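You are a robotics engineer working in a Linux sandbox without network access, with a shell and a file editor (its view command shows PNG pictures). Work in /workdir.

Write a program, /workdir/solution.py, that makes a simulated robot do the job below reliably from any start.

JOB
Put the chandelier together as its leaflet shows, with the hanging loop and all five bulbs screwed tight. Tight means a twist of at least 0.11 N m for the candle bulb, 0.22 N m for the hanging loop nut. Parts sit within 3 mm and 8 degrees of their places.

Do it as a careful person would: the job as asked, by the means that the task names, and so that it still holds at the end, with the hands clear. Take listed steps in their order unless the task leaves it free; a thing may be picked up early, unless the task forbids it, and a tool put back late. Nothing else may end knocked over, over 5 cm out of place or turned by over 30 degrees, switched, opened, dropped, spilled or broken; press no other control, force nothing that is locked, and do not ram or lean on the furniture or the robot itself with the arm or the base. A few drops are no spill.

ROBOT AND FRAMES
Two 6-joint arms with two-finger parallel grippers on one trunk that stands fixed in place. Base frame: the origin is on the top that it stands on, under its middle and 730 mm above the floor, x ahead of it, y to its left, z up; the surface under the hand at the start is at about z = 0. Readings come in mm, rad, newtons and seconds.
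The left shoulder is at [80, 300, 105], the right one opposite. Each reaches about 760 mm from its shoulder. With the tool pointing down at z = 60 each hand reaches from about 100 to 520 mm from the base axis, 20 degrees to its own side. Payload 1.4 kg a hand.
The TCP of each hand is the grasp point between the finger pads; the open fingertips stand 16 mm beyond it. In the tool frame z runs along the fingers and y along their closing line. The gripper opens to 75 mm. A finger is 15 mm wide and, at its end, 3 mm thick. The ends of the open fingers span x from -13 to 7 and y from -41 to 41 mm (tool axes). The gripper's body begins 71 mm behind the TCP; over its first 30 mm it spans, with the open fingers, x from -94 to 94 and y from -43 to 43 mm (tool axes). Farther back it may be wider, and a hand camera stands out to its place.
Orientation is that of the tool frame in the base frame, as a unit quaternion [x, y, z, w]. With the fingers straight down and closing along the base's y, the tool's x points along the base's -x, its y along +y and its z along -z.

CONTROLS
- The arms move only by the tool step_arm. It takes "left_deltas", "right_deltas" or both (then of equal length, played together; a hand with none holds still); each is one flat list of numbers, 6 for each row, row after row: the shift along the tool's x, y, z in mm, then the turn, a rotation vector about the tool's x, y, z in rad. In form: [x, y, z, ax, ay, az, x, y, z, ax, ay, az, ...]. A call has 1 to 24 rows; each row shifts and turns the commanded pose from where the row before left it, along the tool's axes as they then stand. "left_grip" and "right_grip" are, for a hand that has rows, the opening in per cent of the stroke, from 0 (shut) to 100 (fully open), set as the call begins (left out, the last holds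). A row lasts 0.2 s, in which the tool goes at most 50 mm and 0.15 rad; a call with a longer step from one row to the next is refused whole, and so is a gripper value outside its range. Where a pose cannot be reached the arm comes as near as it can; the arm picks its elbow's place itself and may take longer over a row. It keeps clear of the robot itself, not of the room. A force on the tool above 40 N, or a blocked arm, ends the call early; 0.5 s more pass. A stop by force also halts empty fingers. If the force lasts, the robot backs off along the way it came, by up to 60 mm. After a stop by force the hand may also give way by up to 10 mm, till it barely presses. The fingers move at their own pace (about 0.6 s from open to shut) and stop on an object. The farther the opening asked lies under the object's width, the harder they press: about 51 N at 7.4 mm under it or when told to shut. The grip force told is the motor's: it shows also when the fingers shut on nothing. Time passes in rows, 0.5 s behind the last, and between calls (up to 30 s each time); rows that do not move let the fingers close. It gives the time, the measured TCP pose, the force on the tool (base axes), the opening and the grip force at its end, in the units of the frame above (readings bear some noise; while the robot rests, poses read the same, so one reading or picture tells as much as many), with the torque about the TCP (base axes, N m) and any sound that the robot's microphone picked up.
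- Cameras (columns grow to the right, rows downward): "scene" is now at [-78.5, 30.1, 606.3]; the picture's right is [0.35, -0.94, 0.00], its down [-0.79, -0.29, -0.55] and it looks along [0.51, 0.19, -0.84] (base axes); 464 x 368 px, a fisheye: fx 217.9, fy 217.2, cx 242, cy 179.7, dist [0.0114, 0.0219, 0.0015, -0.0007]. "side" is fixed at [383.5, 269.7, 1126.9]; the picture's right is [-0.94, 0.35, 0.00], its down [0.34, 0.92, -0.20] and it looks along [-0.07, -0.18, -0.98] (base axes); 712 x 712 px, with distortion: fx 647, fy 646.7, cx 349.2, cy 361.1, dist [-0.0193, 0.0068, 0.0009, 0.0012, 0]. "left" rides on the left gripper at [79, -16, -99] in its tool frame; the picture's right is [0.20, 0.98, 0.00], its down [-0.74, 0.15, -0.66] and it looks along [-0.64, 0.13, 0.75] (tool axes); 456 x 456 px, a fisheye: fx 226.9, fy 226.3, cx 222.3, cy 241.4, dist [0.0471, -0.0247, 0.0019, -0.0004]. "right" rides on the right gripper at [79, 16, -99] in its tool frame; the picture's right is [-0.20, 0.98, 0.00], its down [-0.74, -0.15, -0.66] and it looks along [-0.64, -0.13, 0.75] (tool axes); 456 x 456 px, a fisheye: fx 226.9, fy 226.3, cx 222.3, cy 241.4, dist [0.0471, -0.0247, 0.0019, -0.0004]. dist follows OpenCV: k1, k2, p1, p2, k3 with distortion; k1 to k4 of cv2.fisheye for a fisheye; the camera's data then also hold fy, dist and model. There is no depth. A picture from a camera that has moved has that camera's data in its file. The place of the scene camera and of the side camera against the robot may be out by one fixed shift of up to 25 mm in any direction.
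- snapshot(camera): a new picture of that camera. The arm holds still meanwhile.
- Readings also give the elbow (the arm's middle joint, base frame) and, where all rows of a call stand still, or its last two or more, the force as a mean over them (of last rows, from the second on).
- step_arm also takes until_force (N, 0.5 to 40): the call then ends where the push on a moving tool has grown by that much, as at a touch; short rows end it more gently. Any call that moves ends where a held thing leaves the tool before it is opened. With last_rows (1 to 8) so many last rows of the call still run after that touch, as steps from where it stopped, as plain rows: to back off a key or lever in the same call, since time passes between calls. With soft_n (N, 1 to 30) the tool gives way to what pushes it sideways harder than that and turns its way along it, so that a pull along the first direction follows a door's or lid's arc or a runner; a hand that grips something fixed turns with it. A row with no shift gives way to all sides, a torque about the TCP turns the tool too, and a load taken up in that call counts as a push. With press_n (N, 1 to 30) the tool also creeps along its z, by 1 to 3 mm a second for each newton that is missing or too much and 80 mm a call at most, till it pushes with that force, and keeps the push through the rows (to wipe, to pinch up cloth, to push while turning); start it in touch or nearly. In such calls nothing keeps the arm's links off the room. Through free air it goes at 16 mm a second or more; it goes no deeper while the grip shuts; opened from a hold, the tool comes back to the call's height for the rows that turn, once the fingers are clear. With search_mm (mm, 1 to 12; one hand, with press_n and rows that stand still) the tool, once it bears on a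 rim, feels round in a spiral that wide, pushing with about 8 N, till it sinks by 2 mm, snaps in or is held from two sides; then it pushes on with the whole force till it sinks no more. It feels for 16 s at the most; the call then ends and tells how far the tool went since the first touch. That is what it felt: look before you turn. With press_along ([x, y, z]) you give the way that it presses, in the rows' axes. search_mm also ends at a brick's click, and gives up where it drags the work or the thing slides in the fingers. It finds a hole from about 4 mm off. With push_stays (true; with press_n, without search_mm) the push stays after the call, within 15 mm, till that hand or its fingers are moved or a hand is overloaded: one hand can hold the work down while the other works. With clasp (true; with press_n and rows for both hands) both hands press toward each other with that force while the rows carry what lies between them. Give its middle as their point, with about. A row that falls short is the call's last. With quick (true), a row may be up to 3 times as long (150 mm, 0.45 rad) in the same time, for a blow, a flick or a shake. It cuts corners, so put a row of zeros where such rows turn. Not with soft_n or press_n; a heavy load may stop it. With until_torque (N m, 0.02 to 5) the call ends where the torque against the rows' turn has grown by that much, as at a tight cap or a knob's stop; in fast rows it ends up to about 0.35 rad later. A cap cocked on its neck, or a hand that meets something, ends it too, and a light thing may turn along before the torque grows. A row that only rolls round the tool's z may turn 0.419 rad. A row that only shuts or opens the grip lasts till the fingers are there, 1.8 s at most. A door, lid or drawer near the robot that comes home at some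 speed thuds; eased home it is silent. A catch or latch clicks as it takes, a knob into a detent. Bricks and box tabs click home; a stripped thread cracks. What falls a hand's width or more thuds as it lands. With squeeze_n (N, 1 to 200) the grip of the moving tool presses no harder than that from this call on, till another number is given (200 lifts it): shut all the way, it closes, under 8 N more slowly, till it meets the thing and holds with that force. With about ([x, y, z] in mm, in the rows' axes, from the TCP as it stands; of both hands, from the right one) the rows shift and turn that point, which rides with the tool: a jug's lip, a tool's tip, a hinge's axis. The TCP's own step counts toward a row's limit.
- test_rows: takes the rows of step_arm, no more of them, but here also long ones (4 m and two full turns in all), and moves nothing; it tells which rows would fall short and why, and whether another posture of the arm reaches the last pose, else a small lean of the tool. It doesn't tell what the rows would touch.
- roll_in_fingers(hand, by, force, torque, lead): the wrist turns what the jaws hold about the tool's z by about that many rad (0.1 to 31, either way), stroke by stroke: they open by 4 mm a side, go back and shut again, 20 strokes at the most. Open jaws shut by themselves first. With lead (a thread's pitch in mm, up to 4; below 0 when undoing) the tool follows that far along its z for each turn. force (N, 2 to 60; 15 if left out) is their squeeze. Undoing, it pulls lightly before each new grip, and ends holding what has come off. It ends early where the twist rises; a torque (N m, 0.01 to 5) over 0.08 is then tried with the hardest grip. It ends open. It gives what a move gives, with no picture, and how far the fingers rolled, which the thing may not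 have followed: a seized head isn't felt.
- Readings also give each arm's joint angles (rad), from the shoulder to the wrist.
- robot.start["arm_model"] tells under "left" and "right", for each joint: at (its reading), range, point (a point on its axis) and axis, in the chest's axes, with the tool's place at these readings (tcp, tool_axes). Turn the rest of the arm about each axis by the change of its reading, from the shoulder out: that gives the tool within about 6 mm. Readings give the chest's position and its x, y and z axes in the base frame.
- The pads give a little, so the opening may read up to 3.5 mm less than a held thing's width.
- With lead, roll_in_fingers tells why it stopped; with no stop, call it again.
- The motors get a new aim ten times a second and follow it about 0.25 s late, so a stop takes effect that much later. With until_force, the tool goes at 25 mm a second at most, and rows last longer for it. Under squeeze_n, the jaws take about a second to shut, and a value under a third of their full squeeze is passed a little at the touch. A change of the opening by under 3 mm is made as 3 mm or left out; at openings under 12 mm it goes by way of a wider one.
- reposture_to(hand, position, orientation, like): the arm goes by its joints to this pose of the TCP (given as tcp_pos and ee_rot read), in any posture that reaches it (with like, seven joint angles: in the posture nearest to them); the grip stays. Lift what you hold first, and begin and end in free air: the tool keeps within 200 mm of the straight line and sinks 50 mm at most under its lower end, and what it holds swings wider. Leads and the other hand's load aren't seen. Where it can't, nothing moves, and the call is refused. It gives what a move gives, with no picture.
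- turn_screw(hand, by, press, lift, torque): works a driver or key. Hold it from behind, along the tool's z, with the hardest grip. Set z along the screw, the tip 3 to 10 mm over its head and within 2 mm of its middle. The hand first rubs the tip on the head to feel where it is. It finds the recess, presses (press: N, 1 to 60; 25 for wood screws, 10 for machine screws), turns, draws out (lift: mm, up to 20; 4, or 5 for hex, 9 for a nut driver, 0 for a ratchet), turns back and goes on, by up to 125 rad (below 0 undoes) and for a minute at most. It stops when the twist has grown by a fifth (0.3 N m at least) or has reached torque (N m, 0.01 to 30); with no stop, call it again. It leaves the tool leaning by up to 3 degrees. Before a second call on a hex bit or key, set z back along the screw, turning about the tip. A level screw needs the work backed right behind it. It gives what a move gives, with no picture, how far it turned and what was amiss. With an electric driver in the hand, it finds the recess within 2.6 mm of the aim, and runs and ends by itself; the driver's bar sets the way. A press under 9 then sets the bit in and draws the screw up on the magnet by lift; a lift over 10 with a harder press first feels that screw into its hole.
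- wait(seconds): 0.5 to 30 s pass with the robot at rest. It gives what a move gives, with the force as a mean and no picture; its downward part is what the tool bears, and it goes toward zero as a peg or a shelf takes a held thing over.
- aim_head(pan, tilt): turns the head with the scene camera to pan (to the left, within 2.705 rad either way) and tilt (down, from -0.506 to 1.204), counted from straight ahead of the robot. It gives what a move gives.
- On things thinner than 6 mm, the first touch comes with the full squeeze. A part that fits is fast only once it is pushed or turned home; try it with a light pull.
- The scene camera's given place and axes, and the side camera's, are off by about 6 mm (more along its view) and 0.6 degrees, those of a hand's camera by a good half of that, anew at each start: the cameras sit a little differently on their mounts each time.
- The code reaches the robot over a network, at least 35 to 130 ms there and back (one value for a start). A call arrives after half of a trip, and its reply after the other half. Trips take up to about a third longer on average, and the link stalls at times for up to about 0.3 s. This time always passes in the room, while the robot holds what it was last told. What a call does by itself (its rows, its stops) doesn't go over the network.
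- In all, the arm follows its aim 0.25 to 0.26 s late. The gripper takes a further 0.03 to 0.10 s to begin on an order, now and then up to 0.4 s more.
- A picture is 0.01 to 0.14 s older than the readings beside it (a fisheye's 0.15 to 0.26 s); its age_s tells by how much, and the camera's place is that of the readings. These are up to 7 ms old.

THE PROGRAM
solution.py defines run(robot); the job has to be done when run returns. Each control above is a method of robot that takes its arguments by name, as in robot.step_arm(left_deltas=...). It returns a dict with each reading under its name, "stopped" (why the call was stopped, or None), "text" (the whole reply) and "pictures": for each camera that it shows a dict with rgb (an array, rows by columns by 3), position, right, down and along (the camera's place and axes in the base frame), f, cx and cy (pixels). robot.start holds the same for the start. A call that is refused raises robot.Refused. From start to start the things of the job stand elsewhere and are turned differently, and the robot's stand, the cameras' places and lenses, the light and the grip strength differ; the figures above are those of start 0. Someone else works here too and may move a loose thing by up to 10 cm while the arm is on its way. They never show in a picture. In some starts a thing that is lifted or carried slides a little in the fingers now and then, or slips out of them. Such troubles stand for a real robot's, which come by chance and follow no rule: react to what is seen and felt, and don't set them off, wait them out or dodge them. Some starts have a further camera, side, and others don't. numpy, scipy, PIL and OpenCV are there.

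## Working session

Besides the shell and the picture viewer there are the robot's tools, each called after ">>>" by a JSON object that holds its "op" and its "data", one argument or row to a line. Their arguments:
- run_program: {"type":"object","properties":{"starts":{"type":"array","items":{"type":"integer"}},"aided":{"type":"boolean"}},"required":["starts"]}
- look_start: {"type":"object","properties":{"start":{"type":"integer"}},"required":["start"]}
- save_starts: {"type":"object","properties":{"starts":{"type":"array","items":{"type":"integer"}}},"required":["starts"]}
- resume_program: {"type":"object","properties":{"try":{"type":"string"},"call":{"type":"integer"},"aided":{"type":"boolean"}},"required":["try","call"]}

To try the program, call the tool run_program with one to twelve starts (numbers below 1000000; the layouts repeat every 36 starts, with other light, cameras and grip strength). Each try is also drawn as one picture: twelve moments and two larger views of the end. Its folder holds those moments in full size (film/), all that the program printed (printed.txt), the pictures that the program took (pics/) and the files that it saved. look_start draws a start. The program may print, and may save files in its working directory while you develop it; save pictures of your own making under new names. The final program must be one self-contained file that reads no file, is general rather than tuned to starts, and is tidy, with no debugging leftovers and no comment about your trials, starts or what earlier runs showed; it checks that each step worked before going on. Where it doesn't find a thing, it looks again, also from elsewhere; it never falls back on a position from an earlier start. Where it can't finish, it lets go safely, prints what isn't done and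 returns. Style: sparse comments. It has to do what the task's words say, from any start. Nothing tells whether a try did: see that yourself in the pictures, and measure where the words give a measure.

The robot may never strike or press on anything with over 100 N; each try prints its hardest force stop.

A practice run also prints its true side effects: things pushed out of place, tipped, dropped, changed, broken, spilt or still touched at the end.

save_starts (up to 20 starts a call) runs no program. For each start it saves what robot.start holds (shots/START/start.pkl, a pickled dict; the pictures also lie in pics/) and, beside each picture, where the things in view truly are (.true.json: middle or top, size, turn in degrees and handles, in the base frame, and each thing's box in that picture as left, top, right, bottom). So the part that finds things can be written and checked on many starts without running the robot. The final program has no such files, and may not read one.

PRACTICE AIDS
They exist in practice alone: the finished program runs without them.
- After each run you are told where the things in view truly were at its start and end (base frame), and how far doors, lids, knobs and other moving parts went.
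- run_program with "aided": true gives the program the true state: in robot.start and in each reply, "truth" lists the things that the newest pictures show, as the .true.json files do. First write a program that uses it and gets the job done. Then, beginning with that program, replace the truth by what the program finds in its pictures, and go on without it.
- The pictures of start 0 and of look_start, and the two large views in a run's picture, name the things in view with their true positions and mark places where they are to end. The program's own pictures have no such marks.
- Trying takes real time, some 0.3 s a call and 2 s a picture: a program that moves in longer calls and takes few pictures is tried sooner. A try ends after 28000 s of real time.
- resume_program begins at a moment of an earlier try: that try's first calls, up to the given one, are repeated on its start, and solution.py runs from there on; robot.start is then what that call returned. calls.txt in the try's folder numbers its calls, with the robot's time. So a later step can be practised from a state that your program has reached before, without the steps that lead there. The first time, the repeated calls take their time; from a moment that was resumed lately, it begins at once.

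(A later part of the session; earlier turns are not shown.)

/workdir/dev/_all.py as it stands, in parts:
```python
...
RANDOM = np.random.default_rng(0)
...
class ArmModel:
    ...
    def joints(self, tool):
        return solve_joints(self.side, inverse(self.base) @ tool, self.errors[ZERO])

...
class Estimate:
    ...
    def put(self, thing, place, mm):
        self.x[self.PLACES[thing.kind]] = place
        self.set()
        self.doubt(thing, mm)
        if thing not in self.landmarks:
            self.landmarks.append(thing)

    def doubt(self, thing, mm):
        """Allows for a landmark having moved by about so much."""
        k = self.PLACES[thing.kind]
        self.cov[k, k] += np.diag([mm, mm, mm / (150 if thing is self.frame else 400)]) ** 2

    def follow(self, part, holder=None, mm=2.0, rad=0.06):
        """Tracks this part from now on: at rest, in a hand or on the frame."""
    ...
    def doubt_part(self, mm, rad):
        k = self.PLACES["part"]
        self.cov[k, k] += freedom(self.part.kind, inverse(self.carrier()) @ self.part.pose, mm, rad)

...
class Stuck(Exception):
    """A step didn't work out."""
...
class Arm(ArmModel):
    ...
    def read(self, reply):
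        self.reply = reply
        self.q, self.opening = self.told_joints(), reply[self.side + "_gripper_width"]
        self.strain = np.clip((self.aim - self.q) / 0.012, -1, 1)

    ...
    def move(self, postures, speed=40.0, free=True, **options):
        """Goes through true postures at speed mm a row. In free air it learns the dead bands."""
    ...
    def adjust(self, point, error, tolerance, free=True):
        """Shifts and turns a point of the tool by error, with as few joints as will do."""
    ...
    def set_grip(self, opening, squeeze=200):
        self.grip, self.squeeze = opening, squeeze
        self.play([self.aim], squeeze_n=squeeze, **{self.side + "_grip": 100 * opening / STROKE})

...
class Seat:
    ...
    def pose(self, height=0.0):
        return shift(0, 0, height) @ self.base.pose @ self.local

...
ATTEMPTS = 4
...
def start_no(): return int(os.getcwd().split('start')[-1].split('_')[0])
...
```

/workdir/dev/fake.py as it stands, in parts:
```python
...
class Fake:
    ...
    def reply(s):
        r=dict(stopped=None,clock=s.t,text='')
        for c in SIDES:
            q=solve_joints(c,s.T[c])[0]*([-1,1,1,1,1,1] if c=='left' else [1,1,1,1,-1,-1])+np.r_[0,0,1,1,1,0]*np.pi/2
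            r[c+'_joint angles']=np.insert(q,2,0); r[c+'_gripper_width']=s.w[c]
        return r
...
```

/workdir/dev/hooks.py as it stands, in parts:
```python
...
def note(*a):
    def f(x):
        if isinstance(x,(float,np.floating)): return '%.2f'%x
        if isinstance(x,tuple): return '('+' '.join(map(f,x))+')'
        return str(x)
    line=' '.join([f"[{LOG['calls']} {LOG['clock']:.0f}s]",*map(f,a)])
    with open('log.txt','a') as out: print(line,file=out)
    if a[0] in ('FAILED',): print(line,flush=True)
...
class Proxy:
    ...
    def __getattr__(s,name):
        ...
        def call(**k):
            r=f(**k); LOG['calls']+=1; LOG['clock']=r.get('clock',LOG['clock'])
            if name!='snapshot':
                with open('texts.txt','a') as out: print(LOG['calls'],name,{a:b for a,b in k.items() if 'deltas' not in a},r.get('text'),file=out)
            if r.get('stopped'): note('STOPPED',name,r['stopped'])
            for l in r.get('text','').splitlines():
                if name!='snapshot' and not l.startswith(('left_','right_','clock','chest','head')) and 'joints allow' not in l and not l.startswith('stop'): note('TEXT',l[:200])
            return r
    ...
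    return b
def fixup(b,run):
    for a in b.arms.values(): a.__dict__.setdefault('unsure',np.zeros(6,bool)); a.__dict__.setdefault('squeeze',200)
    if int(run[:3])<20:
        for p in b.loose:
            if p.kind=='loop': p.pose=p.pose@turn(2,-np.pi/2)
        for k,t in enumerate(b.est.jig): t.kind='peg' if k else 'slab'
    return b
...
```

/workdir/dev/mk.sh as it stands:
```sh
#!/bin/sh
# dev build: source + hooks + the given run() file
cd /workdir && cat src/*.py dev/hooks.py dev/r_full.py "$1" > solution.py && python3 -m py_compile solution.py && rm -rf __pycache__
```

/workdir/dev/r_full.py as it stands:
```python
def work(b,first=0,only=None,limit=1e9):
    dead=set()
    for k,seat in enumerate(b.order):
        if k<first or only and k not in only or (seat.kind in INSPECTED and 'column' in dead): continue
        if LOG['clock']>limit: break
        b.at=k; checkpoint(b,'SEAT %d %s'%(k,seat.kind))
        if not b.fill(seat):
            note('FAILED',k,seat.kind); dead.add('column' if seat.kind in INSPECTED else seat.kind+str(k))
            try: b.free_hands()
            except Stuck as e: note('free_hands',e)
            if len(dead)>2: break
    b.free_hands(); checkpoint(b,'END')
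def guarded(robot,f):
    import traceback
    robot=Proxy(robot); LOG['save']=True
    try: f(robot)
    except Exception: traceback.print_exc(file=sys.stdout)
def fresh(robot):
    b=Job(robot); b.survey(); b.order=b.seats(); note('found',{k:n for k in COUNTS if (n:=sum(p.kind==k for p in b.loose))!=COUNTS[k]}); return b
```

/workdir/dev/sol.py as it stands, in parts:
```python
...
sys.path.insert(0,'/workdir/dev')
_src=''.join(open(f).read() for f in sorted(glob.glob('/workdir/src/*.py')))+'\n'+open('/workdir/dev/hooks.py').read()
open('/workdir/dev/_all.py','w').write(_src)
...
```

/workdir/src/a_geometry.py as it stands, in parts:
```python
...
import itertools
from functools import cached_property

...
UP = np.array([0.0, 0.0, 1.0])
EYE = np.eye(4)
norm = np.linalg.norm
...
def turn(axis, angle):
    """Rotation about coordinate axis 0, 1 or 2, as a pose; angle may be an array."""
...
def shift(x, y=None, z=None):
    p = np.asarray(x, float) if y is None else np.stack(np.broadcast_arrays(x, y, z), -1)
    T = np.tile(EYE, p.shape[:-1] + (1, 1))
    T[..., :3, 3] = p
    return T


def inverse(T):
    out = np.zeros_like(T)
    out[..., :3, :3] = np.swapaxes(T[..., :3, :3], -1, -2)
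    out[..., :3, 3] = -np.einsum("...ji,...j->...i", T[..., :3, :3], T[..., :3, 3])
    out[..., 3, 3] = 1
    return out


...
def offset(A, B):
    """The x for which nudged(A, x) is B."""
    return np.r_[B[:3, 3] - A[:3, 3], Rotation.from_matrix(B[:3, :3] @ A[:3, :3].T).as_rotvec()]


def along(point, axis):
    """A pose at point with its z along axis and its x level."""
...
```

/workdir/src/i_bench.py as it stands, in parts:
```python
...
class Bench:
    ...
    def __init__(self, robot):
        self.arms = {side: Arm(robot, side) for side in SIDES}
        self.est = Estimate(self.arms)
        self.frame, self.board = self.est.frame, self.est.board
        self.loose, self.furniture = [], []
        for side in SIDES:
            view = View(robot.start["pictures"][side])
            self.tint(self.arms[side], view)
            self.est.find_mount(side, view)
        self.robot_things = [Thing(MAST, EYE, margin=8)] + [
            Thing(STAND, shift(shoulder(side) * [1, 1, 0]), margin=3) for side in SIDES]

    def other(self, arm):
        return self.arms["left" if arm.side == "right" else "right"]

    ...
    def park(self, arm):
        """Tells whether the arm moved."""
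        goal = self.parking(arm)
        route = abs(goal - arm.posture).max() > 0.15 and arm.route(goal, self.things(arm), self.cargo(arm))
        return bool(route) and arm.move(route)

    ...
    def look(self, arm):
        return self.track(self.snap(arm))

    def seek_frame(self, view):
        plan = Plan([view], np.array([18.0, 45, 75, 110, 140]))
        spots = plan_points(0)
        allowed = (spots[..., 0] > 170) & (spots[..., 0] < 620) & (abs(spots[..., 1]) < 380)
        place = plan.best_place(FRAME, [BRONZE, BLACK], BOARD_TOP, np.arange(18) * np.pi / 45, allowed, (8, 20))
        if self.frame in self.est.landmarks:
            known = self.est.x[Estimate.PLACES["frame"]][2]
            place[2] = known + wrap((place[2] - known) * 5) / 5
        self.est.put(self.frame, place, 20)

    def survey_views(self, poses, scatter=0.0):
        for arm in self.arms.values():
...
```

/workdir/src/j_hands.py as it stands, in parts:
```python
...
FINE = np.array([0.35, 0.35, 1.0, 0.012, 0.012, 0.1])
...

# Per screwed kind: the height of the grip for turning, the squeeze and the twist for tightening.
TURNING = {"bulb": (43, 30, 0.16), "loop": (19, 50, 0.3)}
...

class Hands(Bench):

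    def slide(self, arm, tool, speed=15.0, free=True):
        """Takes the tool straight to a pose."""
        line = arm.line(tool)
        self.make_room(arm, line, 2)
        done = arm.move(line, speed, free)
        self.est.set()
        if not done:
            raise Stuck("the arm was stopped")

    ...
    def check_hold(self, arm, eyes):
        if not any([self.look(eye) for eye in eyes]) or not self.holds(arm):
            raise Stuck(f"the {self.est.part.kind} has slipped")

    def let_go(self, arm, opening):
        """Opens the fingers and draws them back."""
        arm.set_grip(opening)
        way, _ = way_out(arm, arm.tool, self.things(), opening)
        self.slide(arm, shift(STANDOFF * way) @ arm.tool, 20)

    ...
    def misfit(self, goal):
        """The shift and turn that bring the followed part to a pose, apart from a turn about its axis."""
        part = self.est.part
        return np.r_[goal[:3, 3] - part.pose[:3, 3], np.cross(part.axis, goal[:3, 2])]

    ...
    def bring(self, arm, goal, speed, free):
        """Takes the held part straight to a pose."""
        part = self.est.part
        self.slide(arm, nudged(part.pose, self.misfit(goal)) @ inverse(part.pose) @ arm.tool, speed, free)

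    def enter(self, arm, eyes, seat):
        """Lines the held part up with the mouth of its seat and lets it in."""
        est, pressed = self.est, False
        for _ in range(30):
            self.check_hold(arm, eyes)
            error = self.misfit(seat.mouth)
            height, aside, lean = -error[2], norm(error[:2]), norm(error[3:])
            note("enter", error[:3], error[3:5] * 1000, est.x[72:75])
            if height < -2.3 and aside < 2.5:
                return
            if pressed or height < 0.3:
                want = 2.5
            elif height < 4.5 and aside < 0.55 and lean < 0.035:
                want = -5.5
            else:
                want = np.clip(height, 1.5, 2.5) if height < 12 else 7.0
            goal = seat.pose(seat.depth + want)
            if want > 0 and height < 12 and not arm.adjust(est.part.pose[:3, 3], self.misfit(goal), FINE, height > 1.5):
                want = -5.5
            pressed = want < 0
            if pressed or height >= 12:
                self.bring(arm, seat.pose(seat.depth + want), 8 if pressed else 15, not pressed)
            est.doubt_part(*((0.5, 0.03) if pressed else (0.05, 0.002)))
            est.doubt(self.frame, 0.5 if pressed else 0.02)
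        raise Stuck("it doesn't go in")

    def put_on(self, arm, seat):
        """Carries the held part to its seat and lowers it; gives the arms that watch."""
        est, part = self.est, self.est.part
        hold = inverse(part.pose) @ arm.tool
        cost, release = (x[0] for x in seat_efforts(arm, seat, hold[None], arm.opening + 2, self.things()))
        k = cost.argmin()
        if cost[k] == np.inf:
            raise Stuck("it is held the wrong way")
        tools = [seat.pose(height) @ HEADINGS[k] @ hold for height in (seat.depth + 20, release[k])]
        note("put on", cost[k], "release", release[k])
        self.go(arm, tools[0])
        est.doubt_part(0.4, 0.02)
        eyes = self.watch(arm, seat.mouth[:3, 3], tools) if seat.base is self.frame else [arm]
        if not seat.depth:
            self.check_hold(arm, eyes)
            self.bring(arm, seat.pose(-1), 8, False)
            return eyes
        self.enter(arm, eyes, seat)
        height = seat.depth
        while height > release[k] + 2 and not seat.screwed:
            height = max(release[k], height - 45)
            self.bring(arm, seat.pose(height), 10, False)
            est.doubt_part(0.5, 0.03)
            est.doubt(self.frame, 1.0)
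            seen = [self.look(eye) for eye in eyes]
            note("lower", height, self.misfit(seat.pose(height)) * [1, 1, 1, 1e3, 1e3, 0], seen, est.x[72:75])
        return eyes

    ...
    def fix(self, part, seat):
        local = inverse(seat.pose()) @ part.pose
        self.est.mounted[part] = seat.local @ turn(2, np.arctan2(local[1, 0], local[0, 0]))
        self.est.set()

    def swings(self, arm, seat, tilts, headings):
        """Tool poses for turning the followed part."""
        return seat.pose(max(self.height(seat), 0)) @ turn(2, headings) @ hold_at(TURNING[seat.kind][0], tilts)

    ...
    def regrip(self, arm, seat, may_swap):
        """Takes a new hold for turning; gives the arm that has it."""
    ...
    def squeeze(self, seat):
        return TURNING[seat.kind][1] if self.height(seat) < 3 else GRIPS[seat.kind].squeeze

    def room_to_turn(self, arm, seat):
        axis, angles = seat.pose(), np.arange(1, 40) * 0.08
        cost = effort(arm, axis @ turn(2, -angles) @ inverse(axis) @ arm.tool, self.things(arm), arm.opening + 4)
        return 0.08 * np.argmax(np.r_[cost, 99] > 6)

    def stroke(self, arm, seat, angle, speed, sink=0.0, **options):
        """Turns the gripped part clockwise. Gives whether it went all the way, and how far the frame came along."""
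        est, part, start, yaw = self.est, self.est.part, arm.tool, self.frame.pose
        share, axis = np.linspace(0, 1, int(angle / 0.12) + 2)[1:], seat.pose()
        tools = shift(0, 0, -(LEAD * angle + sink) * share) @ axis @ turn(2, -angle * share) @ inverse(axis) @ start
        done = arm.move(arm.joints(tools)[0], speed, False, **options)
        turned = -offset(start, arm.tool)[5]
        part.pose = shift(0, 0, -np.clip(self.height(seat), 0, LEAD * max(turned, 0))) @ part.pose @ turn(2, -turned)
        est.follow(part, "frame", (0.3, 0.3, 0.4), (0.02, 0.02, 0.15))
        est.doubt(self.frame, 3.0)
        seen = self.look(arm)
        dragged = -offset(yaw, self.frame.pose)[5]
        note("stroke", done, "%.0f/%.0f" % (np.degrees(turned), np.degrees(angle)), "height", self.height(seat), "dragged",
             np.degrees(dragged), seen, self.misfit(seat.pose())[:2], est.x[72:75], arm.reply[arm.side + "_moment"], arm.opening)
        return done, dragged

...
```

```bash
cd /workdir; python3 - <<'E'
import re
def sub(f,a,b):
    s=open('src/'+f).read(); assert s.count(a)==1,(f,a,s.count(a)); open('src/'+f,'w').write(s.replace(a,b))
def between(f,a,b,new):
    s=open('src/'+f).read(); i=s.index(a); j=s.index(b,i) if b else len(s); open('src/'+f,'w').write(s[:i]+new+s[j:])
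between('j_hands.py','# Per screwed kind','\n\nclass Hands','''# How far aside a part may be when it is let into its seat.
LEEWAY = {"cup": 0.5, "sleeve": 0.5, "loop": 0.6, "bulb": 1.2}

# Per screwed kind: the height of the grip for turning, the lead per rad, and for tightening
# the squeeze, the twist, and how far the hand bears down to keep the frame from turning along.
Thread = namedtuple("Thread", "grip lead squeeze twist press")
THREADS = {"bulb": Thread(43, 0.38, 30, 0.16, 0), "loop": Thread(19, 0.24, 50, 0.3, 8)}
NEARLY_HOME = 1.2
''')
sub('a_geometry.py','from functools','from collections import namedtuple\nfrom functools')
between('j_hands.py','    def enter(','    def put_on(','''    def enter(self, arm, eyes, seat):
        """Lines the held part up with the mouth of its seat and lets it in."""
        est, pushes, tries, dither = self.est, 0, 0, EYE
        for _ in range(36):
            self.check_hold(arm, eyes)
            error = self.misfit(dither @ seat.mouth)
            height, aside, lean = -error[2], norm(error[:2]), norm(error[3:])
            note("enter", error[:3], error[3:5] * 1000, est.x[72:75])
            if height < (-1.3 if seat.screwed else -2.3) and aside < 2.5:
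                return
            tries += height < 5
            lined_up = height < 5 and aside < LEEWAY.get(seat.kind, 0.9) + 0.05 * tries and lean < 0.035 + 0.004 * tries
            if pushes == 0 and lined_up or pushes == 1 and height > -9:
                pushes += 1
                self.bring(arm, dither @ seat.pose(seat.depth - 5.5), 8, False)
                est.doubt_part(0.5, 0.03)
                est.doubt(self.frame, 0.5)
                continue
            if pushes:
                pushes, tries, dither = 0, 0, shift(*RANDOM.normal(0, 0.3, 2), 0)
            if height > 12:
                self.bring(arm, seat.pose(seat.depth + 7), 15, True)
            else:
                goal = dither @ seat.pose(seat.depth + np.clip(height, 2, 3))
                tries += 3 * (not arm.adjust(est.part.pose[:3, 3], self.misfit(goal), FINE, height > 1.5))
            est.doubt_part(0.05, 0.002)
            est.doubt(self.frame, 0.02)
        raise Stuck("it doesn't go in")

''')
sub('j_hands.py','pushes == 0 and lined_up or pushes == 1 and height > -9','pushes == 1 or lined_up and not pushes')
sub('j_hands.py','TURNING[seat.kind][0]','THREADS[seat.kind].grip')
sub('j_hands.py','TURNING[seat.kind][1]','THREADS[seat.kind].squeeze')
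between('j_hands.py','    def stroke(',None,'''    def stroke(self, arm, seat, angle, speed, sink, steer, **options):
        """Turns the gripped part clockwise. Gives whether it went all the way, and how far the frame came along."""
        est, part, start, before = self.est, self.est.part, arm.tool, self.frame.pose
        share, axis, lead = np.linspace(0, 1, int(angle / 0.12) + 2)[1:], seat.pose(), THREADS[seat.kind].lead
        drift = np.outer(share, steer - lead * angle * UP) - sink * UP
        tools = shift(drift) @ axis @ turn(2, -angle * share) @ inverse(axis) @ start
        done = arm.move(arm.joints(tools)[0], speed, False, **options)
        turned = -offset(start, arm.tool)[5]
        part.pose = shift(0, 0, -np.clip(self.height(seat), 0, lead * max(turned, 0))) @ part.pose @ turn(2, -turned)
        est.follow(part, "frame", (0.25, 0.25, 0.4), (0.012, 0.012, 0.15))
        est.doubt(self.frame, 3.0)
        seen = self.look(arm)
        dragged = -offset(before, self.frame.pose)[5]
        note("stroke", done, "%.0f/%.0f" % (np.degrees(turned), np.degrees(angle)), "height", self.height(seat), "dragged",
             np.degrees(dragged), seen, self.misfit(seat.pose())[:2], est.x[72:75], arm.reply[arm.side + "_moment"][2], arm.opening)
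        return done, dragged

    def screw(self, arm, seat):
        """Turns the followed part home and tightens it. arm holds it, if any does."""
        est, part, thread = self.est, self.est.part, THREADS[seat.kind]
        est.follow(part, "frame", 0.4, 0.03)
        if arm:
            self.park(self.other(arm))
        first, total, resisted = self.height(seat), 0.0, False
        while True:
            room = self.room_to_turn(arm, seat) if arm else 0
            if room < 0.25:
                arm = self.regrip(arm, seat, arm is None or total > 2.5)
                room = max(self.room_to_turn(arm, seat), 0.25)
            height, counted = self.height(seat), first - thread.lead * total
            if counted < height - 5:
                raise Stuck("the thread doesn't take")
            free = (np.clip(counted, height - 1.5, height) - NEARLY_HOME) / thread.lead
            if free > 0.3:
                # The soft arm drags the frame about, so each stroke leans back toward where it stood.
                angle, strayed = min(room, free), offset(self.stand @ seat.local, seat.pose())[:3]
                self.stroke(arm, seat, angle, 13, 0.5 if total else 1.5, -strayed * angle / max(4, norm(strayed) / 2.5))
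            else:
                if arm.squeeze < self.squeeze(seat):
                    arm.set_grip(0, self.squeeze(seat))
                angle = 0.12 if resisted else min(room, 0.33)
                done, dragged = self.stroke(arm, seat, angle, 3, thread.press, 0, until_torque=thread.twist)
                if dragged > 0.05 or resisted and not done:
                    break
                resisted = not done
            total += angle
        est.follow(None)
        self.fix(part, seat)
        self.let_go(arm, 54)
''')
sub('i_bench.py','''        self.est.put(self.frame, place, 20)
''','''        self.est.put(self.frame, place, 20)
        self.stand = None
''')
sub('j_hands.py','''        first, total, resisted = self.height(seat), 0.0, False
''','''        if self.stand is None:
            self.stand = self.frame.pose
        first, total, resisted = self.height(seat), 0.0, False
''')
sub('i_bench.py','''        self.loose, self.furniture = [], []
''','''        self.loose, self.furniture, self.stand = [], [], None
''')
sub('j_hands.py','''        hold = inverse(part.pose) @ arm.tool
        cost, release''','''        hold = inverse(part.pose) @ arm.tool
        cost, release''')
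E
grep -n "TURNING\|LEAD" src/*.py; python3 - <<'E'
import re
s=open('/workdir/dev/hooks.py').read()
s=s.replace("and not l.startswith('stop')","and not l.startswith('stop')").replace("def fixup(b,run):\n","def fixup(b,run):\n    b.__dict__.setdefault('stand',None)\n")
open('/workdir/dev/hooks.py','w').write(s)
E
grep -n "TEXT" dev/hooks.py
```

```text
55:                if name!='snapshot' and not l.startswith(('left_','right_','clock','chest','head')) and 'joints allow' not in l and not l.startswith('stop'): note('TEXT',l[:200])
```

```bash
cd /workdir; cat > dev/r_a.py <<'E'
def run(robot):
    global ATTEMPTS; ATTEMPTS=2
    s=start_no()
    guarded(robot,lambda r: work(fresh(r),only=[0,1,2,3,4] if s<22 else [[5,6,10,11,15,16],[7,8,12,13,17,18],[5,9,10,14,15,19],[6,9,11,14,16,19]][s-22],limit=800))
E
sh dev/mk.sh dev/r_a.py; python3 dev/t44.py 19 8 2>&1 | tail -3
```

```text
== 8
fo l 2.6 t-53 (1s) | va r>vaseL 5.7 t-105 l 0.2 t-75 (3s) | ba r 0.3 t-30 (0s) | ne r 2.6 t-30 (0s) | lo r>loopL 5.4 t-105 r 1.8 t-68 (2s) | cu r 0.3 t-30 (1s) | cu l 0.3 t-30 (1s) | cu r 0.3 t-45 (0s) | cu l 0.3 t-23 (1s) | cu l 0.3 t-38 (1s) | sl r 0.5 t-45 (2s) | sl r 0.5 t-30 (3s) | sl r 0.5 t-45 (2s) | sl l 0.5 t-45 (3s) | sl l 0.8 t-90 (2s) | bu r 2.8 t-60 (0s) | bu r 2.7 t-60 (1s) | bu r>bulbH 3.0 t37 r 0.1 t-30 (10s) | bu r>bulbL 3.5 t68 l 0.2 t-60 (14s) | bu r>bulbH 3.7 t52 r 0.0 t-30 (14s) | 
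```

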